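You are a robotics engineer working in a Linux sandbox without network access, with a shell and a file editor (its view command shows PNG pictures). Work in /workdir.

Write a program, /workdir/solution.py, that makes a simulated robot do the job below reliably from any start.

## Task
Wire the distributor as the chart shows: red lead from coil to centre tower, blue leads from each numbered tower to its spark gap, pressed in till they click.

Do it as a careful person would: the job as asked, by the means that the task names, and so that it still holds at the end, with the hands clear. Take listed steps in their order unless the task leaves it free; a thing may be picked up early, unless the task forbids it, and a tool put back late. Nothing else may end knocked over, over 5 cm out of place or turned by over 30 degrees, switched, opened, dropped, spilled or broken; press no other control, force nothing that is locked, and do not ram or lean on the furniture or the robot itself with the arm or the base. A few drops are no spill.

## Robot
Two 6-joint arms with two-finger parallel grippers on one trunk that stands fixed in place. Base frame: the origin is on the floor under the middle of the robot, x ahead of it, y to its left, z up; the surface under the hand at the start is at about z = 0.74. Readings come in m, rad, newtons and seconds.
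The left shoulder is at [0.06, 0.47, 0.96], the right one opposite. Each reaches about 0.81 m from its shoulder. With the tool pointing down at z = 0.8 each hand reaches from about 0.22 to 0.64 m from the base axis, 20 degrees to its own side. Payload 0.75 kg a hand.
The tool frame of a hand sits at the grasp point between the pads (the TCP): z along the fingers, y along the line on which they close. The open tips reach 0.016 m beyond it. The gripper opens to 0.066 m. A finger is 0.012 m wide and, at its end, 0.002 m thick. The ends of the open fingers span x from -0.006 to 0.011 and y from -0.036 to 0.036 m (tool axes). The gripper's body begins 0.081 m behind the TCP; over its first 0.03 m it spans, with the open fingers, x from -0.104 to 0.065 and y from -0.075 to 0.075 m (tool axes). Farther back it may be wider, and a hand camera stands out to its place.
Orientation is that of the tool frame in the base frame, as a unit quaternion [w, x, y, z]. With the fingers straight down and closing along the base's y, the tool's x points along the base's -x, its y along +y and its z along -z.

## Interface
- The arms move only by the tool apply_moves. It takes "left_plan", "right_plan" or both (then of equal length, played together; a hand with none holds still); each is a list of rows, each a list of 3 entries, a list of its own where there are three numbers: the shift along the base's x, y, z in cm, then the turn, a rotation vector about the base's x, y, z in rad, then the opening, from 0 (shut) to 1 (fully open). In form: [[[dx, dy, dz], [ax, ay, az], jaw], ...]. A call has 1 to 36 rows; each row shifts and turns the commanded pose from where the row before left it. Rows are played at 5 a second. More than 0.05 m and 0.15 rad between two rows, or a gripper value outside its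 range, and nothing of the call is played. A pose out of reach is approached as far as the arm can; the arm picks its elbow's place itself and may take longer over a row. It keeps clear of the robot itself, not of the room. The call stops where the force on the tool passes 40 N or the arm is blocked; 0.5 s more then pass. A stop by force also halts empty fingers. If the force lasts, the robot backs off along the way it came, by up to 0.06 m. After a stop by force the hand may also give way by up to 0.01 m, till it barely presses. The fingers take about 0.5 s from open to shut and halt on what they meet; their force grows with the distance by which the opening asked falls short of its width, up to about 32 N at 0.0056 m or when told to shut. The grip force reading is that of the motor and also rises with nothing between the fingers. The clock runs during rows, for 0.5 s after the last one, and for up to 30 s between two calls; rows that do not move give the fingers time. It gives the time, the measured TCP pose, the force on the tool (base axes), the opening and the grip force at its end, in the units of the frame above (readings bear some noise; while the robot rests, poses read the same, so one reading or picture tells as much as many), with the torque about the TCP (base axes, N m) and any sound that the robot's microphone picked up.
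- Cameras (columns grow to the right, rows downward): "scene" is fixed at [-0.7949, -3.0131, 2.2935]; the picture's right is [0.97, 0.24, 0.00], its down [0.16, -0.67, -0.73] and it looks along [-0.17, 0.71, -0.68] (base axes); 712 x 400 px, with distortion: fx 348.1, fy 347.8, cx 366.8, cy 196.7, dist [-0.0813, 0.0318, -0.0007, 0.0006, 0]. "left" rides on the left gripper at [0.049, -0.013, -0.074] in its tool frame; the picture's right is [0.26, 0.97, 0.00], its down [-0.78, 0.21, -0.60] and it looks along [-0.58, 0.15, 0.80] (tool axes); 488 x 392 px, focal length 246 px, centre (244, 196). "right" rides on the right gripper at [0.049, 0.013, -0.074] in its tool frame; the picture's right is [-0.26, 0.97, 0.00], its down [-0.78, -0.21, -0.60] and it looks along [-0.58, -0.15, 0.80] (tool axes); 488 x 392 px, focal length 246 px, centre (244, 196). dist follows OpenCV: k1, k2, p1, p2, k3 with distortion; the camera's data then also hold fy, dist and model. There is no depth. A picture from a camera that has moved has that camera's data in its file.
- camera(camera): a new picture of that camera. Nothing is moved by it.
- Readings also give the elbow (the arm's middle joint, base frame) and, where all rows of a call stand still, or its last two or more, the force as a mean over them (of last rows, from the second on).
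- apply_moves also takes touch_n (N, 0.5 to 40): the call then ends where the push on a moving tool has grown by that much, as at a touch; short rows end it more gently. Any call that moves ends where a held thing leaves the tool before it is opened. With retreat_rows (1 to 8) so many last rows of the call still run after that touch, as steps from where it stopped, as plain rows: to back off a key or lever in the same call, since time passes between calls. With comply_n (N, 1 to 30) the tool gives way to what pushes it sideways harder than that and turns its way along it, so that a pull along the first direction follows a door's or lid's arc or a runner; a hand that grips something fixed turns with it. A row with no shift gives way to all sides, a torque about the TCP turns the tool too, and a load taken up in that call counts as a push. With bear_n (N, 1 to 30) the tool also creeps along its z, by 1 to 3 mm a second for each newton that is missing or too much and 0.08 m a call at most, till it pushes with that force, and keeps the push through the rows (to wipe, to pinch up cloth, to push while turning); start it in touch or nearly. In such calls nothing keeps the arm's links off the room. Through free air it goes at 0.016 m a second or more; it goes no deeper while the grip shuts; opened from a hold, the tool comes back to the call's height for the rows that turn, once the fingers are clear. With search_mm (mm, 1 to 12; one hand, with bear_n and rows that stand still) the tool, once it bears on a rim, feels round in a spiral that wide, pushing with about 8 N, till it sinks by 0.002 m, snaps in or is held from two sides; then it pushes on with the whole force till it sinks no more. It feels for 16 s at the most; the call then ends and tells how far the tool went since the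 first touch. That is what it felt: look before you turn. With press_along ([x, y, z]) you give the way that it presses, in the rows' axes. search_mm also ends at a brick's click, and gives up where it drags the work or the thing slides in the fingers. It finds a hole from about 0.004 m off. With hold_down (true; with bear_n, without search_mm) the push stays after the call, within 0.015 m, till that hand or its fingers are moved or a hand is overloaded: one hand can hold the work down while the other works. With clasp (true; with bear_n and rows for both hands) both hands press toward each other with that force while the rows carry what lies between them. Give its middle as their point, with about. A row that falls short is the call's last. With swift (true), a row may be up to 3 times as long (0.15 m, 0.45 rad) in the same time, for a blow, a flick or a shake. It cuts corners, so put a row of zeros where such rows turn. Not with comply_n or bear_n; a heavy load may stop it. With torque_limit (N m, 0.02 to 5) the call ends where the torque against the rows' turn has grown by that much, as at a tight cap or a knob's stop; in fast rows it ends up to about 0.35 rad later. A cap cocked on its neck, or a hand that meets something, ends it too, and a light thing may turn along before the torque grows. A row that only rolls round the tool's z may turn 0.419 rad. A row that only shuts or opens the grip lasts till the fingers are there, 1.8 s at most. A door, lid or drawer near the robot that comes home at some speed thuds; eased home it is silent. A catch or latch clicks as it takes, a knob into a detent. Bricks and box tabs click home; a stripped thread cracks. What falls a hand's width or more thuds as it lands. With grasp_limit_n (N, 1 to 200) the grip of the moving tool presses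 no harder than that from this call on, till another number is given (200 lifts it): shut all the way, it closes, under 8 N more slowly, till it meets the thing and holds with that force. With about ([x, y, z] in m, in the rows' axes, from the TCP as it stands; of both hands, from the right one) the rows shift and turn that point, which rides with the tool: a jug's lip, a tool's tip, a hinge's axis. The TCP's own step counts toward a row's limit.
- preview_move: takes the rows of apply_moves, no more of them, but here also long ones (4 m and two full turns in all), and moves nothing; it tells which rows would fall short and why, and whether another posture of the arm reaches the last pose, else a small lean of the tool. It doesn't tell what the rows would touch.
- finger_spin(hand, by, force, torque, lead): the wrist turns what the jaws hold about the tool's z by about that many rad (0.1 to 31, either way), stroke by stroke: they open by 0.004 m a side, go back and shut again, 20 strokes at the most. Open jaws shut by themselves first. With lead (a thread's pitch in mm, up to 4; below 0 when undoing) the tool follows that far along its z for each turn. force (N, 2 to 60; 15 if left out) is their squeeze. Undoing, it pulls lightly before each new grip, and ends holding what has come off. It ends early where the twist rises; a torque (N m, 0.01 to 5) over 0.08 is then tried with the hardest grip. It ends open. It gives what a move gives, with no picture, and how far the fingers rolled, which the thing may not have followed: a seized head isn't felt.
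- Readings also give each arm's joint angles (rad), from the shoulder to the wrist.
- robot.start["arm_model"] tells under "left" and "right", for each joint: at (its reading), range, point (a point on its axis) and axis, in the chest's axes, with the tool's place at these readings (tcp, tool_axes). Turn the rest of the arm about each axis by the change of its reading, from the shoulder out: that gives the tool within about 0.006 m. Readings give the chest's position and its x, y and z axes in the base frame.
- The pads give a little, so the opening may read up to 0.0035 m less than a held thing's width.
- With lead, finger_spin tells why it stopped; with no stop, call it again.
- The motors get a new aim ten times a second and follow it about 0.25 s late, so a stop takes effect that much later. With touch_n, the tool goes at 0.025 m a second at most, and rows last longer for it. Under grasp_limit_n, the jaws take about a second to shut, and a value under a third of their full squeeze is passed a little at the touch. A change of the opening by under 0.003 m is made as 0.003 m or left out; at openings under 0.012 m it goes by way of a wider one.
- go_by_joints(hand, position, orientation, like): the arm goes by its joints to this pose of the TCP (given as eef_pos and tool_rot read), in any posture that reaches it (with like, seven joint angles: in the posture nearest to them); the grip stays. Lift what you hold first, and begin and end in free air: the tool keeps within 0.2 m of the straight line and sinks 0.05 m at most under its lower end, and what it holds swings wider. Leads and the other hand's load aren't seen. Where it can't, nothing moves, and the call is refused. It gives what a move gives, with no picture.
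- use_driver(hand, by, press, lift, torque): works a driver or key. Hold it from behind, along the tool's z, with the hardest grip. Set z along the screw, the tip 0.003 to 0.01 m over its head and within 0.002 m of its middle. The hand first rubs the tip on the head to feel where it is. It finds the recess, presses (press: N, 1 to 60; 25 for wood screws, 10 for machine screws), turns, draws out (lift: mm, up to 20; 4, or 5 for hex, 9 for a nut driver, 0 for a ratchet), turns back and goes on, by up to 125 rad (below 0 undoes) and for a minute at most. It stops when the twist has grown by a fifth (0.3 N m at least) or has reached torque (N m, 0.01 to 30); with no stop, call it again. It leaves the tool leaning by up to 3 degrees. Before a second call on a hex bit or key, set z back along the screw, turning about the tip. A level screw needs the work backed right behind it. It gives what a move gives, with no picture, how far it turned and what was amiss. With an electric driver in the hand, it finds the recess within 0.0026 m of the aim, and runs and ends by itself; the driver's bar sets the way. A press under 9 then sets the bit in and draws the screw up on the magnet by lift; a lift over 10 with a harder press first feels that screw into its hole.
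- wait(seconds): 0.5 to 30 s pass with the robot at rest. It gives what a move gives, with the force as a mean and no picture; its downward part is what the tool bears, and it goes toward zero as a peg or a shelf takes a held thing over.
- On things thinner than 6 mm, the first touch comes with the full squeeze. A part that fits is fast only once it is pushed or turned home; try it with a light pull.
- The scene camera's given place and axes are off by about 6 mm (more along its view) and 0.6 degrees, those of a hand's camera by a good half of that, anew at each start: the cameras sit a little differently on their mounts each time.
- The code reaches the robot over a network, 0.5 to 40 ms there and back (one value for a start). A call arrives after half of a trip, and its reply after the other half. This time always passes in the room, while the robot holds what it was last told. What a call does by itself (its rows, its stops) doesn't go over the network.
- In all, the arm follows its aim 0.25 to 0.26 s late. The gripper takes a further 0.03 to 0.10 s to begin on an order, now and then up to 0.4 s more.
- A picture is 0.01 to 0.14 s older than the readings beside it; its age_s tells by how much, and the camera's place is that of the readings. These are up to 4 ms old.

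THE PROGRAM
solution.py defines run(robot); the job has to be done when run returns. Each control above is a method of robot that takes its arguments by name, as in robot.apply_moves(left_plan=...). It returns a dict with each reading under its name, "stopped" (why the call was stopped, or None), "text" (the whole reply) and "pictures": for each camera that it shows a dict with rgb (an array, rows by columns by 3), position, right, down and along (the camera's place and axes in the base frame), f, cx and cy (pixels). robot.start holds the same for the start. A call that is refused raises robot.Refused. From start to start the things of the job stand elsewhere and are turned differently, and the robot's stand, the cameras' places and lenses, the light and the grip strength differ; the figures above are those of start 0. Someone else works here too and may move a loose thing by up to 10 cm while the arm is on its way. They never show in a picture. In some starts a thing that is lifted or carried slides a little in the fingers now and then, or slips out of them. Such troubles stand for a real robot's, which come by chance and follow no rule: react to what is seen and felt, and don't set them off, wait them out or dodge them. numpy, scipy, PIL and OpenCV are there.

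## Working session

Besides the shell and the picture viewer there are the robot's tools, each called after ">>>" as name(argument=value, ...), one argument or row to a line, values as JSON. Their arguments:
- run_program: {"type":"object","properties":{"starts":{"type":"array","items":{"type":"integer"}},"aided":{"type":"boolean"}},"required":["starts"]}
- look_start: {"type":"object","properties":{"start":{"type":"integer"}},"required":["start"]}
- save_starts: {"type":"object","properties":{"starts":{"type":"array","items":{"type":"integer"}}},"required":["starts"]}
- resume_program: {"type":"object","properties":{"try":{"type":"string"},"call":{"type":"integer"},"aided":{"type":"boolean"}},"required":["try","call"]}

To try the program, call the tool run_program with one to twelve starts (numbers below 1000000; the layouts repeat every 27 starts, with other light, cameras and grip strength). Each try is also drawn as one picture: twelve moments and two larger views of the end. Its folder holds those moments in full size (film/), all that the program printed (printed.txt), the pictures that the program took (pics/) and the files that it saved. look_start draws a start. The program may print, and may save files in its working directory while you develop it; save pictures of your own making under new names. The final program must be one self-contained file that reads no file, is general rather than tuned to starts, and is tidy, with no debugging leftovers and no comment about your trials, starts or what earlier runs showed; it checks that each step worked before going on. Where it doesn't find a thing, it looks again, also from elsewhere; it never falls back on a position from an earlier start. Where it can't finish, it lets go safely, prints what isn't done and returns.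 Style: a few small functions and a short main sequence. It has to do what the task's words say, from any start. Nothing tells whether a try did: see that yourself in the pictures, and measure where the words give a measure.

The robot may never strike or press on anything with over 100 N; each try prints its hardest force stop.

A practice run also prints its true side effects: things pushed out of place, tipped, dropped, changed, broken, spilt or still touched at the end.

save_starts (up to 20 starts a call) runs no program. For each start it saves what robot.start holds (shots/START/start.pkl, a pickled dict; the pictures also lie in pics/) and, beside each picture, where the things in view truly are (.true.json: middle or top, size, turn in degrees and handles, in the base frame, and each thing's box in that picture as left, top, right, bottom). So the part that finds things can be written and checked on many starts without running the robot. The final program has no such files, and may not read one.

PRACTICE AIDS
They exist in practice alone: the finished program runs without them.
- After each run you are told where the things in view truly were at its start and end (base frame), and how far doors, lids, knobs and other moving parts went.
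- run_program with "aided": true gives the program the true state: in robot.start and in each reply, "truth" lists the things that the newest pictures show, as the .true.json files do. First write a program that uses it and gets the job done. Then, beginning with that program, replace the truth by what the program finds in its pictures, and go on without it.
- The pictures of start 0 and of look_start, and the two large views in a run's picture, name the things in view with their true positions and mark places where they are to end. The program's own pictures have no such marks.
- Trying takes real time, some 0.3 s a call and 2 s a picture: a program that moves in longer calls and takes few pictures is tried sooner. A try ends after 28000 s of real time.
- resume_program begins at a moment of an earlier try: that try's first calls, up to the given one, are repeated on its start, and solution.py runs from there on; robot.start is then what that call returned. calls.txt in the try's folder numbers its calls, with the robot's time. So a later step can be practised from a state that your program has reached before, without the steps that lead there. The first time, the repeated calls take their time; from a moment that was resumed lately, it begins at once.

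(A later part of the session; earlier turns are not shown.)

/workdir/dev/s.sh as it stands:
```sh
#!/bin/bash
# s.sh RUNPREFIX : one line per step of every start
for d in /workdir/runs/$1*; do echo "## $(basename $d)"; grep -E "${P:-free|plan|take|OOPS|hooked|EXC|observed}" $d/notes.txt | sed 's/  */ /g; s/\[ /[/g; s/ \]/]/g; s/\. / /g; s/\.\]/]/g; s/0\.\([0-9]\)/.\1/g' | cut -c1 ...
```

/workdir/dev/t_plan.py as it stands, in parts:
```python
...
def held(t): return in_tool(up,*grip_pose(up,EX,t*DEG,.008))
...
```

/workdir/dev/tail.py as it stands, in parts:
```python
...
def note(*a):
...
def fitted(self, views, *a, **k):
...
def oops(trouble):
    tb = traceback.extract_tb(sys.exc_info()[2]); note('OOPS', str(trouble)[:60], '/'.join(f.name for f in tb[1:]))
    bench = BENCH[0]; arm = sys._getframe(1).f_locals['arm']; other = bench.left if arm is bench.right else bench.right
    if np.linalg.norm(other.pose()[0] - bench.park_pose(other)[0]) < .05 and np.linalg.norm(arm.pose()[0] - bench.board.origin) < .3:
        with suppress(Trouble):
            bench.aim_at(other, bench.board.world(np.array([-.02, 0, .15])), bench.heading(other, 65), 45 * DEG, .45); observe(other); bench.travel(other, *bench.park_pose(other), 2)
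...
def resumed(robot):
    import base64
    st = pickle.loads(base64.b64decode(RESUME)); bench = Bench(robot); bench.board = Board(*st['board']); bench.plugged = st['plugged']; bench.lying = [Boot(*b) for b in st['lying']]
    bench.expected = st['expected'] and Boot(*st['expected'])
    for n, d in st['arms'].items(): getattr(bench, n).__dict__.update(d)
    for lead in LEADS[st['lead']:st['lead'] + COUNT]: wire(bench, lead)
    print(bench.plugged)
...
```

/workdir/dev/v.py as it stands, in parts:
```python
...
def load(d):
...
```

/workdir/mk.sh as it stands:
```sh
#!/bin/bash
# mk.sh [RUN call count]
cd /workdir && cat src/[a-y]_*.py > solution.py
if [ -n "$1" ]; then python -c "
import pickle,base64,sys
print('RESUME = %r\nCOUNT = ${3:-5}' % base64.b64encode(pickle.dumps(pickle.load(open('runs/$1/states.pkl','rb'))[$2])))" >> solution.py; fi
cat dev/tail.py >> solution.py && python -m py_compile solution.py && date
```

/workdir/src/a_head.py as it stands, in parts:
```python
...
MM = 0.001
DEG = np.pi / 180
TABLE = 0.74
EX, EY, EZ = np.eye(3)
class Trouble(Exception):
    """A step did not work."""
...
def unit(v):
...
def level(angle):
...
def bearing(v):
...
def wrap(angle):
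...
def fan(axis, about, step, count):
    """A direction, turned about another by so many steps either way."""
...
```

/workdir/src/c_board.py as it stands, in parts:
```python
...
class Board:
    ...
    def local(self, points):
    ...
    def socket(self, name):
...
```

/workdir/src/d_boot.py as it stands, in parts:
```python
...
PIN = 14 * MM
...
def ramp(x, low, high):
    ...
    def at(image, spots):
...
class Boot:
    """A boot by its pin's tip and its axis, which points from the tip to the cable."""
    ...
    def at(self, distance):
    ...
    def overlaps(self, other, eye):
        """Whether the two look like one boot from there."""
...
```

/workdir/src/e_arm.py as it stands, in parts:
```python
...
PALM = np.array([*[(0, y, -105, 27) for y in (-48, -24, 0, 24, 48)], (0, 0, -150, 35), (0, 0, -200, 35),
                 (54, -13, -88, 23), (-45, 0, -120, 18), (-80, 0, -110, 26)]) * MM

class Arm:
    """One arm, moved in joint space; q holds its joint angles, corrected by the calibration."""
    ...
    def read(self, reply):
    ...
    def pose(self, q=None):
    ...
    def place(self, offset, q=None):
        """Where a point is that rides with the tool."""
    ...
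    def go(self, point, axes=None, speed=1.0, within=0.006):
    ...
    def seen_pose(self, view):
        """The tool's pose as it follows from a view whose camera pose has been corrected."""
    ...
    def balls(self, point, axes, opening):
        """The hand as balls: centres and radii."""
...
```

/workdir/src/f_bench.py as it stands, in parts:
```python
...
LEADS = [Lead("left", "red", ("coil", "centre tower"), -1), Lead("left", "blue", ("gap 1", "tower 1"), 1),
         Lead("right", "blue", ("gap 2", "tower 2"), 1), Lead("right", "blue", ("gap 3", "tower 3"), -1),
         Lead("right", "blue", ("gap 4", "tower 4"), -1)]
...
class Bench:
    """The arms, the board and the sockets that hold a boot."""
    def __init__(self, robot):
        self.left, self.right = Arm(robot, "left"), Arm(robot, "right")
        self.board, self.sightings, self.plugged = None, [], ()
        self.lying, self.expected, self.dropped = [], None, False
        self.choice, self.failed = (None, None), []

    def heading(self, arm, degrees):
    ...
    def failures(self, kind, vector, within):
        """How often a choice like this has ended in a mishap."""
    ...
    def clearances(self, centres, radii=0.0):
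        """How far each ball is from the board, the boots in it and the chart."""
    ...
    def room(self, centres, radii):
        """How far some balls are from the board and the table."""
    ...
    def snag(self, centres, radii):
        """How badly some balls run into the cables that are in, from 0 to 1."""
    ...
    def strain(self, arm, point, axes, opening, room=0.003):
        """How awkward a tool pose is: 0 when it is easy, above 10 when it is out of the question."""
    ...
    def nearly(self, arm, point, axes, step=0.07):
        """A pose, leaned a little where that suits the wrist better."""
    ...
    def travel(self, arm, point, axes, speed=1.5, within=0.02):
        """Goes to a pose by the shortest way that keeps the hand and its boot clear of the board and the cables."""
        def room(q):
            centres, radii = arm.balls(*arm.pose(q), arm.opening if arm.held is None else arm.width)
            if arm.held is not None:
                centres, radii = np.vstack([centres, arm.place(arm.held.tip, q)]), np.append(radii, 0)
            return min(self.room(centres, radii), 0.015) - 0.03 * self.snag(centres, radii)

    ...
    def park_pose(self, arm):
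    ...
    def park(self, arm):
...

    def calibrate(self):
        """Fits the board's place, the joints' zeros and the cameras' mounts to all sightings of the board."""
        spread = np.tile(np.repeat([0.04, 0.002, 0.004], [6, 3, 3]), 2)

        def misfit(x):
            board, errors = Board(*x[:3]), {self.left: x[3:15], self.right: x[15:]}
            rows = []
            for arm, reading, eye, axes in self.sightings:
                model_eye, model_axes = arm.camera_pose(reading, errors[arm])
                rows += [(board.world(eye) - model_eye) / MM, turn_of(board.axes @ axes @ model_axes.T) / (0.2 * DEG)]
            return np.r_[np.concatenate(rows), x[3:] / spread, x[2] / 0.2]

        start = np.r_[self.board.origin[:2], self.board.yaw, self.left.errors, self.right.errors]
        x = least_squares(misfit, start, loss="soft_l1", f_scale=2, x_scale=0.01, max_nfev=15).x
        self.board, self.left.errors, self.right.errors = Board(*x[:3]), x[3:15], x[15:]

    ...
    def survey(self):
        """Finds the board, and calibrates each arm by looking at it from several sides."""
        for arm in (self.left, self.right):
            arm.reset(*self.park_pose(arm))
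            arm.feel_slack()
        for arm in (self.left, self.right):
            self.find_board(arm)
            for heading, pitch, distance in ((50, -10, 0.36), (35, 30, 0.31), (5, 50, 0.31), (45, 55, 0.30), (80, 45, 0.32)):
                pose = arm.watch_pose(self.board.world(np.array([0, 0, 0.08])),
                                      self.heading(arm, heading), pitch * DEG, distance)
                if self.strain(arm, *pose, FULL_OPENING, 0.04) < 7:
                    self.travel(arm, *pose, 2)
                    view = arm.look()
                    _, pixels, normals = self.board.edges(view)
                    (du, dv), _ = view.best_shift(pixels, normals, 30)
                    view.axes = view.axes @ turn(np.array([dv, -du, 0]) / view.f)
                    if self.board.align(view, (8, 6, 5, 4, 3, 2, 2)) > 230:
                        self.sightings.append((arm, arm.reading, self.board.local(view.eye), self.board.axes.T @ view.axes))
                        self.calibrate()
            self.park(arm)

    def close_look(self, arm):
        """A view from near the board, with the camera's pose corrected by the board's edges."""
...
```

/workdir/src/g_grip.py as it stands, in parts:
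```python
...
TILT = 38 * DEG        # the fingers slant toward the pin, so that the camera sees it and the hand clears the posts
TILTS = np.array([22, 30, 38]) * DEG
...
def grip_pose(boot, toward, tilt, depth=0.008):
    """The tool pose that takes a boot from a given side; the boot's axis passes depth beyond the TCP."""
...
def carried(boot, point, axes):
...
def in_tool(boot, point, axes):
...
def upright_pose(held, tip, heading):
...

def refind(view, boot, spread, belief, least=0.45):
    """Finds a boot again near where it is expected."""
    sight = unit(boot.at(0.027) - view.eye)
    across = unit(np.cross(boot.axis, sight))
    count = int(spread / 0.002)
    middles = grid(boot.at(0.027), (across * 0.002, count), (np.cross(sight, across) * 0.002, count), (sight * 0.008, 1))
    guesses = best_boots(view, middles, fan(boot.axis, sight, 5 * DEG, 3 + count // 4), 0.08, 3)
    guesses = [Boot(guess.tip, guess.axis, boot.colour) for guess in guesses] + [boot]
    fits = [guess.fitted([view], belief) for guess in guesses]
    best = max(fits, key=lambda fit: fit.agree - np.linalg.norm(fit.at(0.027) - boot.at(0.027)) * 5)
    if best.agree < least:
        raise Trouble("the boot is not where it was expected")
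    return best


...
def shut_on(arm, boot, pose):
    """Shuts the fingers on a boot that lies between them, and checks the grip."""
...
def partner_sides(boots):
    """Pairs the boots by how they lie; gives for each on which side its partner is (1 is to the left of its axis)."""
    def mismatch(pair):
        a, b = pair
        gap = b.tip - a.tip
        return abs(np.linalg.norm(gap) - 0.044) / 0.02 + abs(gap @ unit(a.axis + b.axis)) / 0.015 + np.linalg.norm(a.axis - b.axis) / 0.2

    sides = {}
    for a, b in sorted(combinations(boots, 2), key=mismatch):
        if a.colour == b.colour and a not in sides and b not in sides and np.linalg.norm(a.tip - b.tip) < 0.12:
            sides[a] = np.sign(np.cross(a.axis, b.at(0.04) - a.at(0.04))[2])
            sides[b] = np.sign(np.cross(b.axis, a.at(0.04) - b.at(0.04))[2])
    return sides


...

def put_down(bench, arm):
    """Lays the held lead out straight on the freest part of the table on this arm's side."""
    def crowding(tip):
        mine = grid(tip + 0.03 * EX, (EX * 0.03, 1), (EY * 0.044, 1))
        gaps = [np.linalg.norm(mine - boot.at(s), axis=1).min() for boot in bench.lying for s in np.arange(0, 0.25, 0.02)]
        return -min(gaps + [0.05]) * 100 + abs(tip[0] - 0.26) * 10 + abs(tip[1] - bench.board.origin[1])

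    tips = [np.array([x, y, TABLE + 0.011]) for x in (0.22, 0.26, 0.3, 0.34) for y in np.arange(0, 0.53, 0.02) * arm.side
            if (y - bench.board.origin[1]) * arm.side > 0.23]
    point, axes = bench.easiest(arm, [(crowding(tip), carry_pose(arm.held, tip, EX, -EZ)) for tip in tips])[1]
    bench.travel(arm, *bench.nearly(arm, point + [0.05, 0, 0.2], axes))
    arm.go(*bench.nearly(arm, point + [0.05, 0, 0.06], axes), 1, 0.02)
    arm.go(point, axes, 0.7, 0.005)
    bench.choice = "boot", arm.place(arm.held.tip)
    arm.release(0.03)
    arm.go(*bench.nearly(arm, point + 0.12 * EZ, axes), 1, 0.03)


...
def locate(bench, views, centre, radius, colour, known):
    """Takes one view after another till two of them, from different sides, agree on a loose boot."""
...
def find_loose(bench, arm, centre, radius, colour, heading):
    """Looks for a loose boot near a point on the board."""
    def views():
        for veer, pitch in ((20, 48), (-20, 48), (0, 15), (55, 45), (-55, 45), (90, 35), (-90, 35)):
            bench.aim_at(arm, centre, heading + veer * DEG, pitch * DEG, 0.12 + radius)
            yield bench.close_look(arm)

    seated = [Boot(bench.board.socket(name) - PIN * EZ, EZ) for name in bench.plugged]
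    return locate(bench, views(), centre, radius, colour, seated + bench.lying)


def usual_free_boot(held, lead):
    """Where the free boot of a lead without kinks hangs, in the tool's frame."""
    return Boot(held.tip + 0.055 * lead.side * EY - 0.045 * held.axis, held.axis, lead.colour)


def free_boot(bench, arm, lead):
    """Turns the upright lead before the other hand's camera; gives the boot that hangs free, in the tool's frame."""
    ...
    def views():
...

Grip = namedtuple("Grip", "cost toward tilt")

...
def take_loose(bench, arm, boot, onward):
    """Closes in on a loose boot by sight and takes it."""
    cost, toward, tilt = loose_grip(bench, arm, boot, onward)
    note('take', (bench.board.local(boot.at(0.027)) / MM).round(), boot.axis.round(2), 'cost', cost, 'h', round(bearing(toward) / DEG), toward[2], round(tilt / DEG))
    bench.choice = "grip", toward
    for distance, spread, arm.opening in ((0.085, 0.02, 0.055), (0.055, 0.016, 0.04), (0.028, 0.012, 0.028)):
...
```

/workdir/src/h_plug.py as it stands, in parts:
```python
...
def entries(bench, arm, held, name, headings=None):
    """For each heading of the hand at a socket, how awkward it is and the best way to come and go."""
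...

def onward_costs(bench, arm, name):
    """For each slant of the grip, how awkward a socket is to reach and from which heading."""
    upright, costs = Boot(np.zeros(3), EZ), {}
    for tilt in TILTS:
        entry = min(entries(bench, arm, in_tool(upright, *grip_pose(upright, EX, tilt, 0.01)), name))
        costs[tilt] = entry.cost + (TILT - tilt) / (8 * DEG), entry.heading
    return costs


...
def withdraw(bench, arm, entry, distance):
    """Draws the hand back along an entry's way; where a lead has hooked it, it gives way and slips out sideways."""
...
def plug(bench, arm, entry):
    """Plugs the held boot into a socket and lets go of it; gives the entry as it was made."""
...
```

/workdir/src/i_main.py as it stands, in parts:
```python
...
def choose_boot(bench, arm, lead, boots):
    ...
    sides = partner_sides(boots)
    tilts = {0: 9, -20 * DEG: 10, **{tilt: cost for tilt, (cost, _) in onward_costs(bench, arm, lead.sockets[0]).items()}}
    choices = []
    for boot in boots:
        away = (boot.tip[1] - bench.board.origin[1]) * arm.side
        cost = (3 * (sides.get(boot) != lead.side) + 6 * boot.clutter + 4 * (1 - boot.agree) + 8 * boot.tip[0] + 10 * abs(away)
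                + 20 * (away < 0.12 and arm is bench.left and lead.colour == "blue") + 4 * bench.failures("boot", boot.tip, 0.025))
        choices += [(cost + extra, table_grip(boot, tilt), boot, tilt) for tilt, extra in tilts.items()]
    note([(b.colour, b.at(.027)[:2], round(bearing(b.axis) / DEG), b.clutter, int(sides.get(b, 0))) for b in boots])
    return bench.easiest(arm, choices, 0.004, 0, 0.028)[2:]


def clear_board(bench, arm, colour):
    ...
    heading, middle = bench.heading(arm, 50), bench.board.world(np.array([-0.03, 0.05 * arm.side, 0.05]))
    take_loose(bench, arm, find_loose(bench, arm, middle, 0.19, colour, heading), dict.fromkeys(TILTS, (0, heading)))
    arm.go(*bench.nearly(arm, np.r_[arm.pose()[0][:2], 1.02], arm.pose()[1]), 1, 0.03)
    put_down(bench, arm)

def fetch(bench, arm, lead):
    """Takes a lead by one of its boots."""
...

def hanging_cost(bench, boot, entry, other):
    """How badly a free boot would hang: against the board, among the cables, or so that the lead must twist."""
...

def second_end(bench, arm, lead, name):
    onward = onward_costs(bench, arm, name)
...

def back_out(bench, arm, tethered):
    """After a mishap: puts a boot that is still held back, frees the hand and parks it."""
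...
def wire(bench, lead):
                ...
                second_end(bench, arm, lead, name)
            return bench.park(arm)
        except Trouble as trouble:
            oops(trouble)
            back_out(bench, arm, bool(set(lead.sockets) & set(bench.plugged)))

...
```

```bash
cd /workdir && cp -r src src_old6 && python - <<'EOF'
import re
def sub(f, a, b):
    s = open(f).read(); assert s.count(a) == 1, (f, a, s.count(a)); open(f, 'w').write(s.replace(a, b))

# hand model: the space between the fingers counts as hand
sub('src/e_arm.py', "                 (54, -13, -88, 23), (-45, 0, -120, 18), (-80, 0, -110, 26)]) * MM",
    "                 (54, -13, -88, 23), (-45, 0, -120, 18), (-80, 0, -110, 26),\n                 (3, 0, -14, 8), (0, 0, -36, 10), (0, 0, -60, 10)]) * MM")
sub('src/f_bench.py', """                centres, radii = np.vstack([centres, arm.place(arm.held.tip, q)]), np.append(radii, 0)""",
    """                boot = [arm.place(arm.held.at(s), q) for s in (0, 0.02, 0.04)]
                centres, radii = np.vstack([centres, boot]), np.r_[radii, 0, 0.008, 0.008]""")
sub('src/f_bench.py', """        self.left, self.right = Arm(robot, "left"), Arm(robot, "right")
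""", """        self.arms = self.left, self.right = Arm(robot, "left"), Arm(robot, "right")
""")
sub('src/f_bench.py', """        self.choice, self.failed = (None, None), []
""", """        self.busy, self.choice, self.failed = None, (None, None), []

    def seated(self):
        return [Boot(self.board.socket(name) - PIN * EZ, EZ) for name in self.plugged]
""")
s = open('src/f_bench.py').read().replace("for arm in (self.left, self.right):", "for arm in self.arms:"); open('src/f_bench.py', 'w').write(s)

g = 'src/g_grip.py'
sub(g, '''def refind(view, boot, spread, belief, least=0.45):
    """Finds a boot again near where it is expected."""''', '''def refind(view, boot, spread, belief, least=0.45, others=()):
    """Finds a boot again near where it is expected, without taking one of the others for it."""''')
sub(g, """    fits = [guess.fitted([view], belief) for guess in guesses]
    best = max(fits, key=lambda fit: fit.agree - np.linalg.norm(fit.at(0.027) - boot.at(0.027)) * 5)
    if best.agree < least:
        raise Trouble("the boot is not where it was expected")
    return best
""", """    fits = [guess.fitted([view], belief) for guess in guesses]
    fits = [fit for fit in fits if fit.agree >= least and not any(fit.overlaps(other, view.eye) for other in others)]
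    if not fits:
        raise Trouble("the boot is not where it was expected")
    return max(fits, key=lambda fit: fit.agree - np.linalg.norm(fit.at(0.027) - boot.at(0.027)) * 5)
""")
sub(g, '''    """Pairs the boots by how they lie; gives for each on which side its partner is (1 is to the left of its axis)."""''',
       '''    """Pairs the boots by how they lie; gives for each the side of its partner (1 is left) and how untidy the pair is."""''')
sub(g, """            sides[a] = np.sign(np.cross(a.axis, b.at(0.04) - a.at(0.04))[2])
            sides[b] = np.sign(np.cross(b.axis, a.at(0.04) - b.at(0.04))[2])
""", """            for one, other in ((a, b), (b, a)):
                sides[one] = np.sign(np.cross(one.axis, other.at(0.04) - one.at(0.04))[2]), min(mismatch((a, b)), 4)
""")
sub(g, '''def put_down(bench, arm):
    """Lays the held lead out straight on the freest part of the table on this arm's side."""''',
'''def put_down(bench, arm, side=0):
    """Lays the held lead on the freest part of the table on this arm's side, trailing its free end on a given side."""''')
sub(g, "np.array([x, y, TABLE + 0.011])", "np.array([x, y, TABLE + 0.013])")
sub(g, """    bench.travel(arm, *bench.nearly(arm, point + [0.05, 0, 0.2], axes))
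    arm.go(*bench.nearly(arm, point + [0.05, 0, 0.06], axes), 1, 0.02)
    arm.go(point, axes, 0.7, 0.005)
""", """    bench.travel(arm, *bench.nearly(arm, point + [0.05, 0.06 * side, 0.2], axes))
    arm.go(*bench.nearly(arm, point + [0.05, 0.05 * side, 0.07], axes), 1, 0.02)
    arm.go(*bench.nearly(arm, point + 0.015 * EZ, axes), 1, 0.008)
    arm.go(point, axes, 0.7, 0.02)
""")
sub(g, """    seated = [Boot(bench.board.socket(name) - PIN * EZ, EZ) for name in bench.plugged]
    return locate(bench, views(), centre, radius, colour, seated + bench.lying)
""", """    return locate(bench, views(), centre, radius, colour, bench.seated() + bench.lying)
""")
sub(g, """    return Boot(held.tip + 0.055 * lead.side * EY - 0.045 * held.axis, held.axis, lead.colour)
""", """    aside, drop = (0.045, 0.03) if lead.colour == "red" else (0.058, 0.08)
    return Boot(held.tip + aside * lead.side * EY - drop * held.axis, held.axis + 0.2 * lead.side * EY, lead.colour)
""")
s = open(g).read()
s = s[:s.index('Grip = namedtuple')] + '''Grip = namedtuple("Grip", "cost arm toward tilt opening")


def loose_grip(bench, boot, onward, step=6):
    """The best way to take a loose boot; onward gives for each arm and slant what follows: its cost and heading."""
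    best = Grip(200, bench.left, EX, TILT, 0.028)
    for (arm, tilt), (later, heading) in sorted(onward.items(), key=lambda item: item[1]):
        for toward in fan(unit(np.cross(boot.axis, [0.6, 0.8, 0.001])), boot.axis, step * DEG, 180 // step):
            point, axes = grip_pose(boot, toward, tilt)
            for opening, extra in ((0.028, 0), (0.022, 1.5)):
                cost = later + extra + np.linalg.norm(toward - level(heading)) + 3 * bench.failures("grip", toward, 0.3)
                cost += 200 * (axes[2, 2] > 0.1)
                for back, share in ((0, 1), (0.028, 0.5), (0.06, 0.3)):
                    if cost < best.cost:
                        cost += share * min(bench.strain(arm, point - back * axes[:, 2], axes, opening + 0.2 * max(back - 0.028, 0), 0.009),
                                            100 if back == 0 else 20)
                if cost < best.cost:
                    best = Grip(cost, arm, toward, tilt, opening)
    return best


def take_loose(bench, boot, grip):
    """Closes in on a loose boot by sight and takes it."""
    cost, arm, toward, tilt, opening = grip
    note('take', arm.name[0], (bench.board.local(boot.at(0.027)) / MM).round(), boot.axis.round(2), 'cost', cost, 'h', round(bearing(toward) / DEG), toward[2], round(tilt / DEG), round(opening / MM))
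    bench.use(arm)
    bench.choice, sightings = ("grip", toward), 0
    for distance, spread, arm.opening in ((0.085, 0.02, 0.055), (0.055, 0.016, 0.04), (0.028, 0.012, opening)):
        point, axes = grip_pose(boot, toward, tilt)
        bench.travel(arm, *bench.nearly(arm, point - distance * axes[:, 2], axes), 1.2, 0.12 * distance)
        view, before = bench.close_look(arm), boot
        with suppress(Trouble):
            boot = refind(view, boot, spread, lambda b: np.r_[(b.axis - before.axis) / 0.1, (b.tip - before.tip) / 0.008],
                          0.38, bench.seated())
            note('refound', (bench.board.local(boot.at(0.027)) / MM).round(), boot.axis.round(2), boot.agree)
    point, axes = grip_pose(boot, toward, tilt)
    if bench.room(*arm.balls(point, axes, 0.02)) < -0.004:
        raise Trouble("there is no room for the fingers at the loose boot")
    arm.go(*bench.nearly(arm, point + arm.pose()[0] - arm.seen_pose(view)[0], axes, 0.02), 0.5, 0.0025)
    shut_on(arm, boot, (point, axes))
'''.replace('bench.choice, sightings = ("grip", toward), 0', 'bench.choice = "grip", toward')
open(g, 'w').write(s)

sub('src/f_bench.py', """    def calibrate(self):""", '''    def use(self, arm):
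        """Makes this the arm that works, and gets the other out of its way."""
        if self.busy not in (None, arm):
            self.travel(self.busy, *self.park_pose(self.busy), 2)
        self.busy = arm

    def calibrate(self):''')

h = 'src/h_plug.py'
sub(h, '''def onward_costs(bench, arm, name):
    """For each slant of the grip, how awkward a socket is to reach and from which heading."""
    upright, costs = Boot(np.zeros(3), EZ), {}
    for tilt in TILTS:
        entry = min(entries(bench, arm, in_tool(upright, *grip_pose(upright, EX, tilt, 0.01)), name))
        costs[tilt] = entry.cost + (TILT - tilt) / (8 * DEG), entry.heading
    return costs
''', '''def onward_costs(bench, arms, name):
    """For each arm and slant of the grip, how awkward a socket is to reach and from which heading."""
    upright, costs = Boot(np.zeros(3), EZ), {}
    for arm in arms:
        for tilt in TILTS:
            entry = min(entries(bench, arm, in_tool(upright, *grip_pose(upright, EX, tilt, 0.01)), name))
            costs[arm, tilt] = entry.cost + (TILT - tilt) / (8 * DEG) + 2 * (arm is not bench.busy), entry.heading
    return costs
''')

m = 'src/i_main.py'
sub(m, "{tilt: cost for tilt, (cost, _) in onward_costs(bench, arm, lead.sockets[0]).items()}", "{tilt: cost for (_, tilt), (cost, _) in onward_costs(bench, [arm], lead.sockets[0]).items()}")
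sub(m, """        away = (boot.tip[1] - bench.board.origin[1]) * arm.side
        cost = (3 * (sides.get(boot) != lead.side) + 6 * boot.clutter""", """        away, (side, untidy) = (boot.tip[1] - bench.board.origin[1]) * arm.side, sides.get(boot, (0, 4))
        cost = (3 * (side != lead.side) + untidy + 6 * boot.clutter""")
sub(m, "int(sides.get(b, 0)))", "*sides.get(b, (0, 4)))")
sub(m, """    take_loose(bench, arm, find_loose(bench, arm, middle, 0.19, colour, heading), dict.fromkeys(TILTS, (0, heading)))
""", """    boot = find_loose(bench, arm, middle, 0.19, colour, heading)
    take_loose(bench, boot, loose_grip(bench, boot, {(arm, tilt): (0, heading) for tilt in TILTS}))
""")
s = open(m).read()
s = s[:s.index('def hanging_cost')] + '''def settled(bench, boot):
    """A hanging boot, raised till it stands on what is under it."""
    lifts = np.arange(0, 0.12, 0.004)
    tips = boot.tip + lifts[:, None] * EZ
    free = (bench.clearances(tips) > 0) & (tips[:, 2] > TABLE)
    return Boot(tips[free.argmax() if free.any() else -1], boot.axis, boot.colour)


def hanging_cost(bench, boot, entry, other):
    """How badly a free boot would hang: against the board, among the cables, or so that the lead must twist."""
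    top, rest = bench.board.socket(entry.socket), settled(bench, boot)
    leg = np.array([rest.at(s) for s in (0.02, 0.04, 0.07, 0.11, 0.15)])
    twist = wrap(bearing(boot.at(0.054) - top) - bearing(bench.board.socket(other) - top))
    return (2 * ((rest.tip[2] - boot.tip[2]) / 0.04) ** 2 + 6 * ramp(bench.room(leg[:3], 0.004), 0.012, -0.008) + 1.2 * twist ** 2
            + 3 * sum(bench.snag(leg - distance * level(entry.way), 0.008) for distance in (0, 0.03, 0.06)))


def plan(bench, arm, lead, free):
    """The first socket and heading after which the free boot is best taken and plugged in, and where it will hang."""
    before, plans = bench.plugged, []
    for first, second in (lead.sockets, lead.sockets[::-1]):
        choices = []
        for entry in entries(bench, arm, arm.held, first):
            boot = carried(free, *upright_pose(arm.held, bench.board.socket(first) - PIN * EZ, entry.heading))
            choices.append((entry.cost + hanging_cost(bench, boot, entry, second) + 3 * ("tower" in first), entry, settled(bench, boot)))
        bench.plugged = before + (first,)
        onward = onward_costs(bench, bench.arms, second)
        for cost, entry, boot in sorted(choices)[:12]:
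            if not plans or cost < min(plans)[0]:
                plans.append((cost + loose_grip(bench, boot, onward, 10).cost, entry, boot))
        bench.plugged = before
    return min(plans)


def first_end(bench, arm, lead):
    bench.use(arm)
    fetch(bench, arm, lead)
    free = free_boot(bench, arm, lead)
    cost, entry, bench.expected = plan(bench, arm, lead, free)
    note('plan', entry.socket, round(entry.heading / DEG), 'cost', cost, (bench.board.local(bench.expected.at(0.027)) / MM).round(), bench.expected.axis.round(2))
    if not bench.failed and cost > 12 and cost > plan(bench, arm, lead, usual_free_boot(arm.held, lead))[0] + 9:
        put_down(bench, arm, np.sign(free.at(0.15)[1]))
        raise Trouble("the lead hangs awkwardly from this boot")
    withdraw(bench, arm, plug(bench, arm, entry), 0.05)


def second_end(bench, lead, name):
    onward = onward_costs(bench, bench.arms, name)
    grip, middle = loose_grip(bench, bench.expected, onward), bench.expected.at(0.027)
    heading = bearing(grip.toward + 0.3 * level(onward[grip.arm, TILT][1]))
    bench.use(grip.arm)
    bench.expected = find_loose(bench, grip.arm, middle, min(0.1 + 0.02 * len(bench.failed), 0.16), lead.colour, heading)
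    grip = loose_grip(bench, bench.expected, onward)
    take_loose(bench, bench.expected, grip)
    withdraw(bench, grip.arm, plug(bench, grip.arm, min(entries(bench, grip.arm, grip.arm.held, name))), 0.13)


''' + s[s.index('def back_out'):]
s = s.replace("second_end(bench, arm, lead, name)", "second_end(bench, lead, name)").replace("return bench.park(arm)", "return bench.park(bench.busy)").replace("back_out(bench, arm, bool(", "back_out(bench, bench.busy, bool(")
open(m, 'w').write(s)
sub('dev/tail.py', "arm = sys._getframe(1).f_locals['arm'];", "arm = bench.busy;")
sub('dev/tail.py', "    for lead in LEADS[st['lead']:", "    bench.busy = getattr(bench, LEADS[st['lead']].hand)\n    for lead in LEADS[st['lead']:")
EOF
cat > dev/t_plan2.py <<'EOF'
from lib import *
class R:
    start={f'{n}_{k}':v for n in('left','right') for k,v in (('width',.066),('joint angles',[0,0,0,1,0,1,0]),('contact_force',[0,0,0]))}
up=Boot(np.zeros(3),EZ)
def show(b,a,lead,free):
    c,e,B=plan(b,a,lead,free); b.plugged+=(e.socket,); other=[n for n in lead.sockets if n!=e.socket][0]; on=onward_costs(b,b.arms,other); g=loose_grip(b,B,on); b.plugged=b.plugged[:-1]; o=on[g.arm,g.tilt]
    return f'{c:4.1f} {e.socket[:7]:7} h{e.heading/DEG:4.0f} e{e.cost:.1f} B{(b.board.local(B.at(.027))/MM).round().astype(int)} {g.arm.name[0]}{bearing(g.toward)/DEG:4.0f} t{g.tilt/DEG:.0f} {g.cost-o[0]:.1f} then {o[1]/DEG:4.0f} {o[0]:.1f}'
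if __name__=='__main__':
  for x,y in ((.38,-.07),(.43,.08),(.48,.14)):
    b=Bench(R); b.board=Board(x,y,0)
    for lead in LEADS:
        a=b.busy=getattr(b,lead.hand); pose=grip_pose(up,EX,38*DEG,.011); a.held=in_tool(up,*pose); t=time.time()
        row=[show(b,a,lead,usual_free_boot(a.held,lead._replace(side=side))) for side in (lead.side,-lead.side)]
        print(' | '.join(row),f'{(time.time()-t)/2:.0f}s'); b.plugged+=lead.sockets
EOF
python dev/t_plan2.py
```

```text
 1.2 coil    h -30 e0.0 B[ 23  74 127] l -43 t38 0.4 then  -35 0.0 |  2.7 coil    h-110 e0.2 B[ 96 101 127] l -79 t38 0.8 then  -35 0.0 2s
 5.1 gap 1   h -35 e0.0 B[-27  80  43] l -31 t38 0.0 then  -30 2.8 | 12.9 gap 1   h-105 e0.0 B[-125   44   27] l -31 t38 0.2 then  -30 2.8 1s
 7.5 tower 2 h  70 e1.5 B[-35  59  74] r -25 t38 0.4 then  -10 0.0 | 11.1 gap 2   h  45 e2.0 B[-19 -70  43] r 113 t38 2.1 then   70 3.5 2s
 1.7 gap 3   h  85 e0.0 B[ -1 -84  43] r  78 t38 0.1 then   75 0.0 |  7.7 gap 3   h  70 e0.0 B[-123  -56   27] r  30 t38 0.8 then   75 0.0 1s
 2.7 gap 4   h 115 e0.0 B[  -6 -104   43] r 102 t30 0.1 then  100 1.0 |  6.9 gap 4   h  65 e0.2 B[-121 -104   27] r  18 t38 1.3 then   95 1.4 2s
 1.1 coil    h -50 e0.1 B[ 10  86 127] l -19 t38 0.1 then  -20 0.0 |  2.9 coil    h-110 e0.2 B[ 96 101 127] l -79 t38 1.0 then  -20 0.0 1s
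 6.4 gap 1   h -65 e0.0 B[-6 55 43] l -60 t38 0.8 then  -20 3.8 | 13.4 gap 1   h -65 e0.0 B[-121    1   27] l -19 t38 0.2 then  -20 3.8 1s
 8.4 tower 2 h  65 e1.3 B[-33  64  74] l -19 t38 0.3 then  -35 2.0 | 10.3 gap 2   h  45 e1.2 B[-19 -70  43] r 113 t38 2.1 then   70 3.5 2s
 1.7 gap 3   h  85 e0.0 B[ -1 -84  43] r  78 t38 0.1 then   75 0.0 |  8.1 gap 3   h  75 e0.1 B[-125  -62   27] r  36 t38 0.7 then   75 0.0 1s
 2.7 gap 4   h 115 e0.0 B[  -6 -104   43] r 102 t30 0.1 then  100 1.0 |  7.0 gap 4   h  70 e0.0 B[-123 -109   27] r  30 t38 1.1 then   95 1.4 2s
 0.8 coil    h -45 e0.0 B[ 13  82 127] l -13 t38 0.1 then  -15 0.0 |  3.0 coil    h-110 e0.2 B[ 96 101 127] l -79 t38 1.1 then  -15 0.0 1s
 6.0 gap 1   h -60 e0.0 B[-9 60 43] l -60 t30 0.4 then  -40 4.2 | 15.5 gap 1   h -25 e0.0 B[-90 -29  79] l -19 t30 0.4 then  -40 4.2 1s
 9.5 gap 2   h  75 e0.2 B[-125   -9   27] l -12 t38 0.7 then  -55 2.0 | 15.4 gap 2   h  70 e2.3 B[ -4 -47  43] l  24 t38 8.7 then  -55 2.0 1s
 7.2 gap 3   h  80 e0.0 B[ -1 -89  43] r  89 t22 0.5 then   65 5.0 | 14.5 gap 3   h  30 e0.0 B[-95 -23  79] r  41 t22 0.5 then   65 5.0 1s
 6.9 gap 4   h 115 e0.0 B[  -6 -104   43] r  90 t30 0.3 then   75 5.0 | 11.5 gap 4   h  75 e0.0 B[-125 -115   27] r  36 t38 0.5 then   65 6.1 2s
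```

```bash
cd /workdir && cat > dev/t_plan3.py <<'EOF'
from t_plan2 import *
for x,y in ((.38,-.07),(.43,.0),(.43,.08),(.48,.0),(.48,.14)):
    b=Bench(R); b.board=Board(x,y,0); b.plugged=LEADS[0].sockets
    for lead in [LEADS[i] for i in (2,1)]:
        a=b.busy=getattr(b,lead.hand); pose=grip_pose(up,EX,38*DEG,.011); a.held=in_tool(up,*pose); t=time.time()
        row=[show(b,a,lead,usual_free_boot(a.held,lead._replace(side=side))) for side in (lead.side,-lead.side)]
        print(' | '.join(row)); b.plugged+=lead.sockets
EOF
python dev/t_plan3.py; python -c "
import pickle; L=pickle.load(open('dev/layouts.pkl','rb')); print(type(L), len(L)); print(L[0] if not isinstance(L,dict) else list(L.items())[0])" | cut -c1-600
```

```text
 6.0 tower 2 h  70 e1.5 B[-35  59  74] r -25 t38 0.3 then  -10 0.0 | 10.0 gap 2   h  45 e2.0 B[-19 -70  43] r 113 t38 3.1 then  -10 1.3
10.5 gap 1   h -35 e0.0 B[-27  80  43] l -25 t30 0.5 then  -45 7.9 | 19.3 gap 1   h-105 e0.0 B[-125   44   27] l -37 t38 0.2 then  -45 9.2
 6.4 tower 2 h  35 e0.0 B[-12  89  74] r  11 t38 0.4 then  -10 0.0 | 10.4 gap 2   h  45 e1.5 B[-19 -70  43] r 113 t38 3.0 then   -5 2.2
13.0 gap 1   h -35 e0.0 B[-27  80  43] l -66 t38 0.1 then  -65 10.6 | 21.0 gap 1   h-105 e0.0 B[-125   44   27] l -37 t38 0.5 then  -65 10.6
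 6.5 tower 2 h  45 e0.2 B[-20  82  74] r  47 t38 1.0 then  -10 0.0 | 10.3 gap 2   h  45 e1.2 B[-19 -70  43] r 113 t38 2.1 then   70 3.5
11.6 gap 1   h -65 e0.0 B[-6 55 43] l -60 t30 0.4 then  -45 9.0 | 20.4 gap 1   h -25 e0.0 B[-90 -29  79] l -19 t30 0.5 then  -45 9.0
 6.7 tower 2 h  35 e0.2 B[-12  89  74] r  23 t38 0.6 then  -10 0.0 | 12.9 tower 2 h  20 e0.0 B[ 46 -22 150] r  -7 t38 0.2 then  -10 0.0
13.1 gap 1   h -30 e0.0 B[-32  83  43] l -66 t38 0.1 then  -65 10.5 | 21.0 gap 1   h-105 e0.0 B[-125   44   27] l -31 t38 0.6 then  -65 10.5
 9.5 gap 2   h  75 e0.2 B[-125   -9   27] l -12 t38 0.7 then  -55 2.0 | 15.4 gap 2   h  70 e2.3 B[ -4 -47  43] l  24 t38 8.7 then  -55 2.0
 6.2 gap 1   h -60 e0.0 B[-9 60 43] l -60 t30 0.3 then  -45 4.5 | 15.9 gap 1   h -25 e0.0 B[-90 -29  79] l -19 t30 0.5 then  -45 4.5
<class 'dict'> 27
(0, (array([0.44442311, 0.04110276, 0.74424182]), {'name': 'wiring chart', 'centre': [0.699, 0.027, 0.873], 'size': [0.42, 0.193, 0.265], 'yaw': -79.0, 'tilt': 0, 'foot_top_z': [0.74, 1.005], 'box': [596, 80, 650, 133]}, [{'name': 'lead boot', 'centre': [0.333, 0.396, 0.748], 'size': [0.016, 0.016, 0.054], 'yaw': -95.0, 'tilt': 90, 'foot_top_z': [0.74, 0.756]}, {'name': 'lead boot', 'centre': [0.329, 0.352, 0.748], 'size': [0.016, 0.016, 0.054], 'yaw': -95.0, 'tilt': 90, 'foot_top_z': [0.74, 0.756]}, {'name': 'lead boot', 'centre': [0.275, 0.212, 0.748], 'size': [0.016, 0.016, 0.054], 'yaw': -
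```

```bash
cd /workdir && ./mk.sh
```

```text
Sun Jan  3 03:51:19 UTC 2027
```

>>> run_program(
  starts=[12,17],
)

```text
start 12: the program ran to its end; ended at 1117 s after 730 calls; force stops 10, the hardest at 44 N; side effects: wj lead is still touched; picture: runs/025_start12/film.png
truly, at the start (base frame, m): red ignition lead middle [0.525, 0.236, 0.744]; lead boot middle [0.436, 0.283, 0.748], turned -119.0 degrees; lead boot middle [0.415, 0.244, 0.748], turned -119.0 degrees; blue ignition lead middle [0.489, 0.355, 0.744]; lead boot middle [0.369, 0.389, 0.748], turned -96.0 degrees; lead boot middle [0.365, 0.346, 0.748], turned -96.0 degrees; blue ignition lead middle [0.422, -0.159, 0.745]; lead boot middle [0.324, -0.085, 0.748], turned -92.0 degrees; lead boot middle [0.323, -0.129, 0.748], turned -92.0 degrees; blue ignition lead middle [0.421, -0.275, 0.744]; lead boot middle [0.307, -0.226, 0.748], turned -103.0 degrees; lead boot middle [0.297, -0.269, 0.748], turned -103.0 degrees; blue ignition lead middle [0.47, -0.416, 0.744]; lead boot middle [0.37, -0.343, 0.748], turned -116.0 degrees; lead boot middle [0.35, -0.382, 0.748], turned -116.0 degrees
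truly, at the end (base frame, m): red ignition lead middle [0.549, 0.107, 0.995]; lead boot middle [0.531, 0.155, 0.898], turned 169.0 degrees; lead boot middle [0.53, 0.051, 0.901], turned 102.0 degrees; blue ignition lead middle [0.461, 0.066, 0.976]; lead boot middle [0.553, 0.074, 0.895], turned -124.0 degrees; lead boot middle [0.418, 0.065, 0.832], turned -119.0 degrees; blue ignition lead middle [0.427, -0.095, 0.943]; lead boot middle [0.505, 0.025, 0.896], turned -67.0 degrees; lead boot middle [0.417, -0.095, 0.832], turned -29.0 degrees; blue ignition lead middle [0.438, 0.039, 0.973]; lead boot middle [0.418, 0.012, 0.831], turned -65.0 degrees; lead boot middle [0.506, 0.074, 0.895], turned -55.0 degrees; blue ignition lead middle [0.467, -0.012, 0.976]; lead boot middle [0.418, -0.041, 0.831], turned 0.0 degrees; lead boot middle [0.554, 0.026, 0.895], turned -12.0 degrees; wiring chart middle [0.779, 0.075, 0.873], turned -97.0 degrees
All five leads are in.

start 17: the program ran to its end; ended at 1119 s after 715 calls; force stops 2, the hardest at 43 N; side effects: none; picture: runs/025_start17/film.png
truly, at the start (base frame, m): red ignition lead middle [0.35, 0.196, 0.744]; lead boot middle [0.245, 0.216, 0.748], turned -89.0 degrees; lead boot middle [0.244, 0.172, 0.748], turned -89.0 degrees; blue ignition lead middle [0.485, 0.312, 0.744]; lead boot middle [0.36, 0.314, 0.748], turned -81.0 degrees; lead boot middle [0.368, 0.27, 0.748], turned -81.0 degrees; blue ignition lead middle [0.409, -0.216, 0.744]; lead boot middle [0.282, -0.212, 0.748], turned -73.0 degrees; lead boot middle [0.296, -0.254, 0.748], turned -73.0 degrees; blue ignition lead middle [0.384, -0.336, 0.744]; lead boot middle [0.264, -0.306, 0.748], turned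 -94.0 degrees; lead boot middle [0.261, -0.35, 0.748], turned -94.0 degrees; blue ignition lead middle [0.386, -0.488, 0.744]; lead boot middle [0.28, -0.425, 0.748], turned -111.0 degrees; lead boot middle [0.264, -0.466, 0.748], turned -111.0 degrees; wiring chart middle [0.704, 0.07, 0.873], turned -87.0 degrees
truly, at the end (base frame, m): red ignition lead middle [0.487, 0.047, 1.0]; lead boot middle [0.481, 0.105, 0.898], turned -156.0 degrees; lead boot middle [0.48, 0.0, 0.901], turned -165.0 degrees; blue ignition lead middle [0.418, 0.008, 0.975]; lead boot middle [0.504, 0.024, 0.895], turned -90.0 degrees; lead boot middle [0.369, 0.015, 0.832], turned -132.0 degrees; blue ignition lead middle [0.362, -0.028, 0.958]; lead boot middle [0.368, -0.038, 0.831], turned -99.0 degrees; blue ignition lead middle [0.418, -0.061, 0.976]; lead boot middle [0.368, -0.091, 0.832], turned -5.0 degrees; lead boot middle [0.504, -0.024, 0.895], turned -12.0 degrees; blue ignition lead middle [0.395, -0.096, 0.977]; lead boot middle [0.368, -0.144, 0.831], turned 25.0 degrees; lead boot middle [0.456, -0.025, 0.895], turned 25.0 degrees
Not wired: tower 2
```

```bash
cd /workdir && P="free|plan|take|OOPS|hooked|EXC|observed|entry" dev/s.sh 025
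```

```text
## 025_start12
c55 p16 free [29 -6 -10] [-.03 -.3 .95] True
c56 p16 plan coil -99 cost 1.56 [38 91 148] [-.3 .07 .95]
c60 p17 entry coil cost .00 h -99 w -99
c88 p23 take l [50 98 139] [-.22 .21 .95] cost 7.59 h 64 -.10 38 28
c102 p28 entry centre tower cost .05 h -14 w -14
c168 p47 free [2 61 -84] [-.05 .25 .97] True
c169 p47 plan gap 1 -29 cost 6.86 [-32 80 40] [.08 .24 .97]
c173 p48 entry gap 1 cost .00 h -29 w -29
c198 p54 take l [-40 84 38] [.14 .16 .98] cost 3.91 h -13 -.10 38 28
c213 p59 entry tower 1 cost 3.26 h -19 w -19
c249 p69 hooked .08 [9.5 -5.7 -7]
c251 p69 hooked .09 [16.9 -12 -15.9]
c252 p69 hooked .07 [13.3 -1.9 -19.3]
c253 p69 hooked .05 [4.8 -7.8 -15.7]
c254 p69 hooked .03 [1 -6.3 -16.6]
c288 p77 free [-13 65 -100] [-.18 .25 .95] True
c289 p77 plan tower 2 36 cost 9.38 [-24 83 55] [-.29 .1 .95]
c294 p78 entry tower 2 cost 1.92 h 36 w 36
c319 p85 take l [-16 75 103] [-.2 .08 .98] cost 2.29 h -18 .22 38 28
c332 p90 entry gap 2 cost .14 h -34 w -34
c383 p102 free [-17 -75 -100] [-.12 -.3 .95] True
c384 p102 plan gap 3 91 cost 3.52 [11 -95 40] [.3 -.12 .95]
c388 p103 entry gap 3 cost .00 h 91 w 91
c420 p112 take r [-2 -84 40] [.2 .01 .98] cost .14 h 84 -.03 38 28
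c433 p117 entry tower 3 cost .00 h 76 w 76
c485 p129 free [14 -38 -53] [.01 .38 .93] True
c486 p129 plan gap 4 76 cost 4.74 [-23 -127 43] [-.36 .1 .93]
c490 p130 entry gap 4 cost .00 h 76 w 76
c564 p163 OOPS the pin did not find the gap 4 first_end/plug/enter
c566 p164 observed
c609 p173 free [9 -48 -61] [-.01 .34 .94] True
c610 p173 plan gap 4 96 cost 2.08 [-17 -118 43] [-.34 -.05 .94]
c615 p174 entry gap 4 cost .00 h 96 w 96
c639 p179 take r [-19 -117 40] [-.37 -.04 .93] cost 1.61 h 131 -.23 30 28
c655 p184 entry tower 4 cost .00 h 101 w 101
c683 p190 hooked .08 [5.6 11.2 -5.6]
c684 p190 hooked .06 [8.2 14.5 -8.4]
c685 p190 hooked .04 [21.7 12.1 -11.9]
c686 p190 OOPS the right arm did not get through its move (stopped in row 3 second_end/withdraw/go/move/follow/command
c688 p191 observed
c693 p191 hooked 0 [5.6 14.3 -7.8]
c694 p191 hooked 0 [19.8 23.6 -14.3]
c698 p191 hooked 0 [15.1 27.6 -12.1]
c703 p191 OOPS the right arm did not get through its move (stopped in row 6 park/travel/follow/command
c705 p192 observed
c717 p192 OOPS the right arm did not get through its move (stopped in row 5 park/travel/follow/command
c719 p193 observed
## 025_start17
c57 p17 free [10 -44 -29] [.02 -.21 .98] True
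c58 p17 plan coil -63 cost 1.29 [13 91 129] [-.18 -.11 .98]
c62 p18 entry coil cost .00 h -63 w -63
c87 p23 take l [8 102 125] [-.17 -.05 .98] cost .28 h -19 .15 38 28
c100 p28 entry centre tower cost .00 h -28 w -28
c158 p44 free [-7 65 -80] [-.01 .2 .98] True
c159 p44 plan gap 1 -38 cost 5.63 [-28 82 44] [.12 .16 .98]
c164 p45 entry gap 1 cost .15 h -38 w -38
c190 p51 take l [-33 78 40] [.15 .14 .98] cost 3.79 h -66 .07 38 28
c206 p56 entry tower 1 cost 3.08 h -28 w -28
c262 p71 free [-11 7 -36] [-.16 .22 .96] True
c263 p71 plan gap 2 -8 cost 1.68 [-73 -16 108] [-.12 .24 .96]
c268 p72 entry gap 2 cost .00 h -8 w -8
c296 p78 take l [-65 -2 77] [.1 .15 .98] cost 16.19 h -1 -.10 38 22
c303 p81 OOPS something is in the left hand's way second_end/take_loose/go
c305 p82 observed
c321 p84 take l [-64 -3 77] [.05 .16 .99] cost 16.20 h -19 .00 22 28
c338 p89 entry tower 2 cost .00 h -63 w -63
c453 p119 OOPS the boot did not snap into the tower 2 second_end/plug/push_home
c455 p120 observed
c479 p125 OOPS the left arm can't reach [.33 -.05 .98] second_end/find_loose/locate/views/aim_at/travel
c481 p126 observed
c499 p131 OOPS the left arm can't reach [.32 -.06 1] second_end/find_loose/locate/views/aim_at/travel
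c529 p139 free [-12 -72 -92] [-.09 -.28 .96] True
c530 p139 plan gap 3 87 cost 3.11 [7 -97 44] [.27 -.1 .96]
c534 p140 entry gap 3 cost .00 h 87 w 87
c564 p147 take r [-2 -90 40] [.2 .01 .98] cost .13 h 84 -.03 38 28
c577 p152 entry tower 3 cost .28 h 77 w 77
c634 p168 free [-6 -71 -95] [-.02 -.24 .97] True
c635 p168 plan gap 4 117 cost 3.89 [3 -107 41] [.23 .09 .97]
c639 p169 entry gap 4 cost .00 h 117 w 117
c666 p176 take r [-2 -111 41] [.17 .08 .98] cost 1.05 h 102 -.05 30 28
c680 p181 entry tower 4 cost .00 h 107 w 107
```

```bash
cd /workdir && python dev/v.py 025_start12 164,184,191,193 2 1.3
```

```text
(no output)
```

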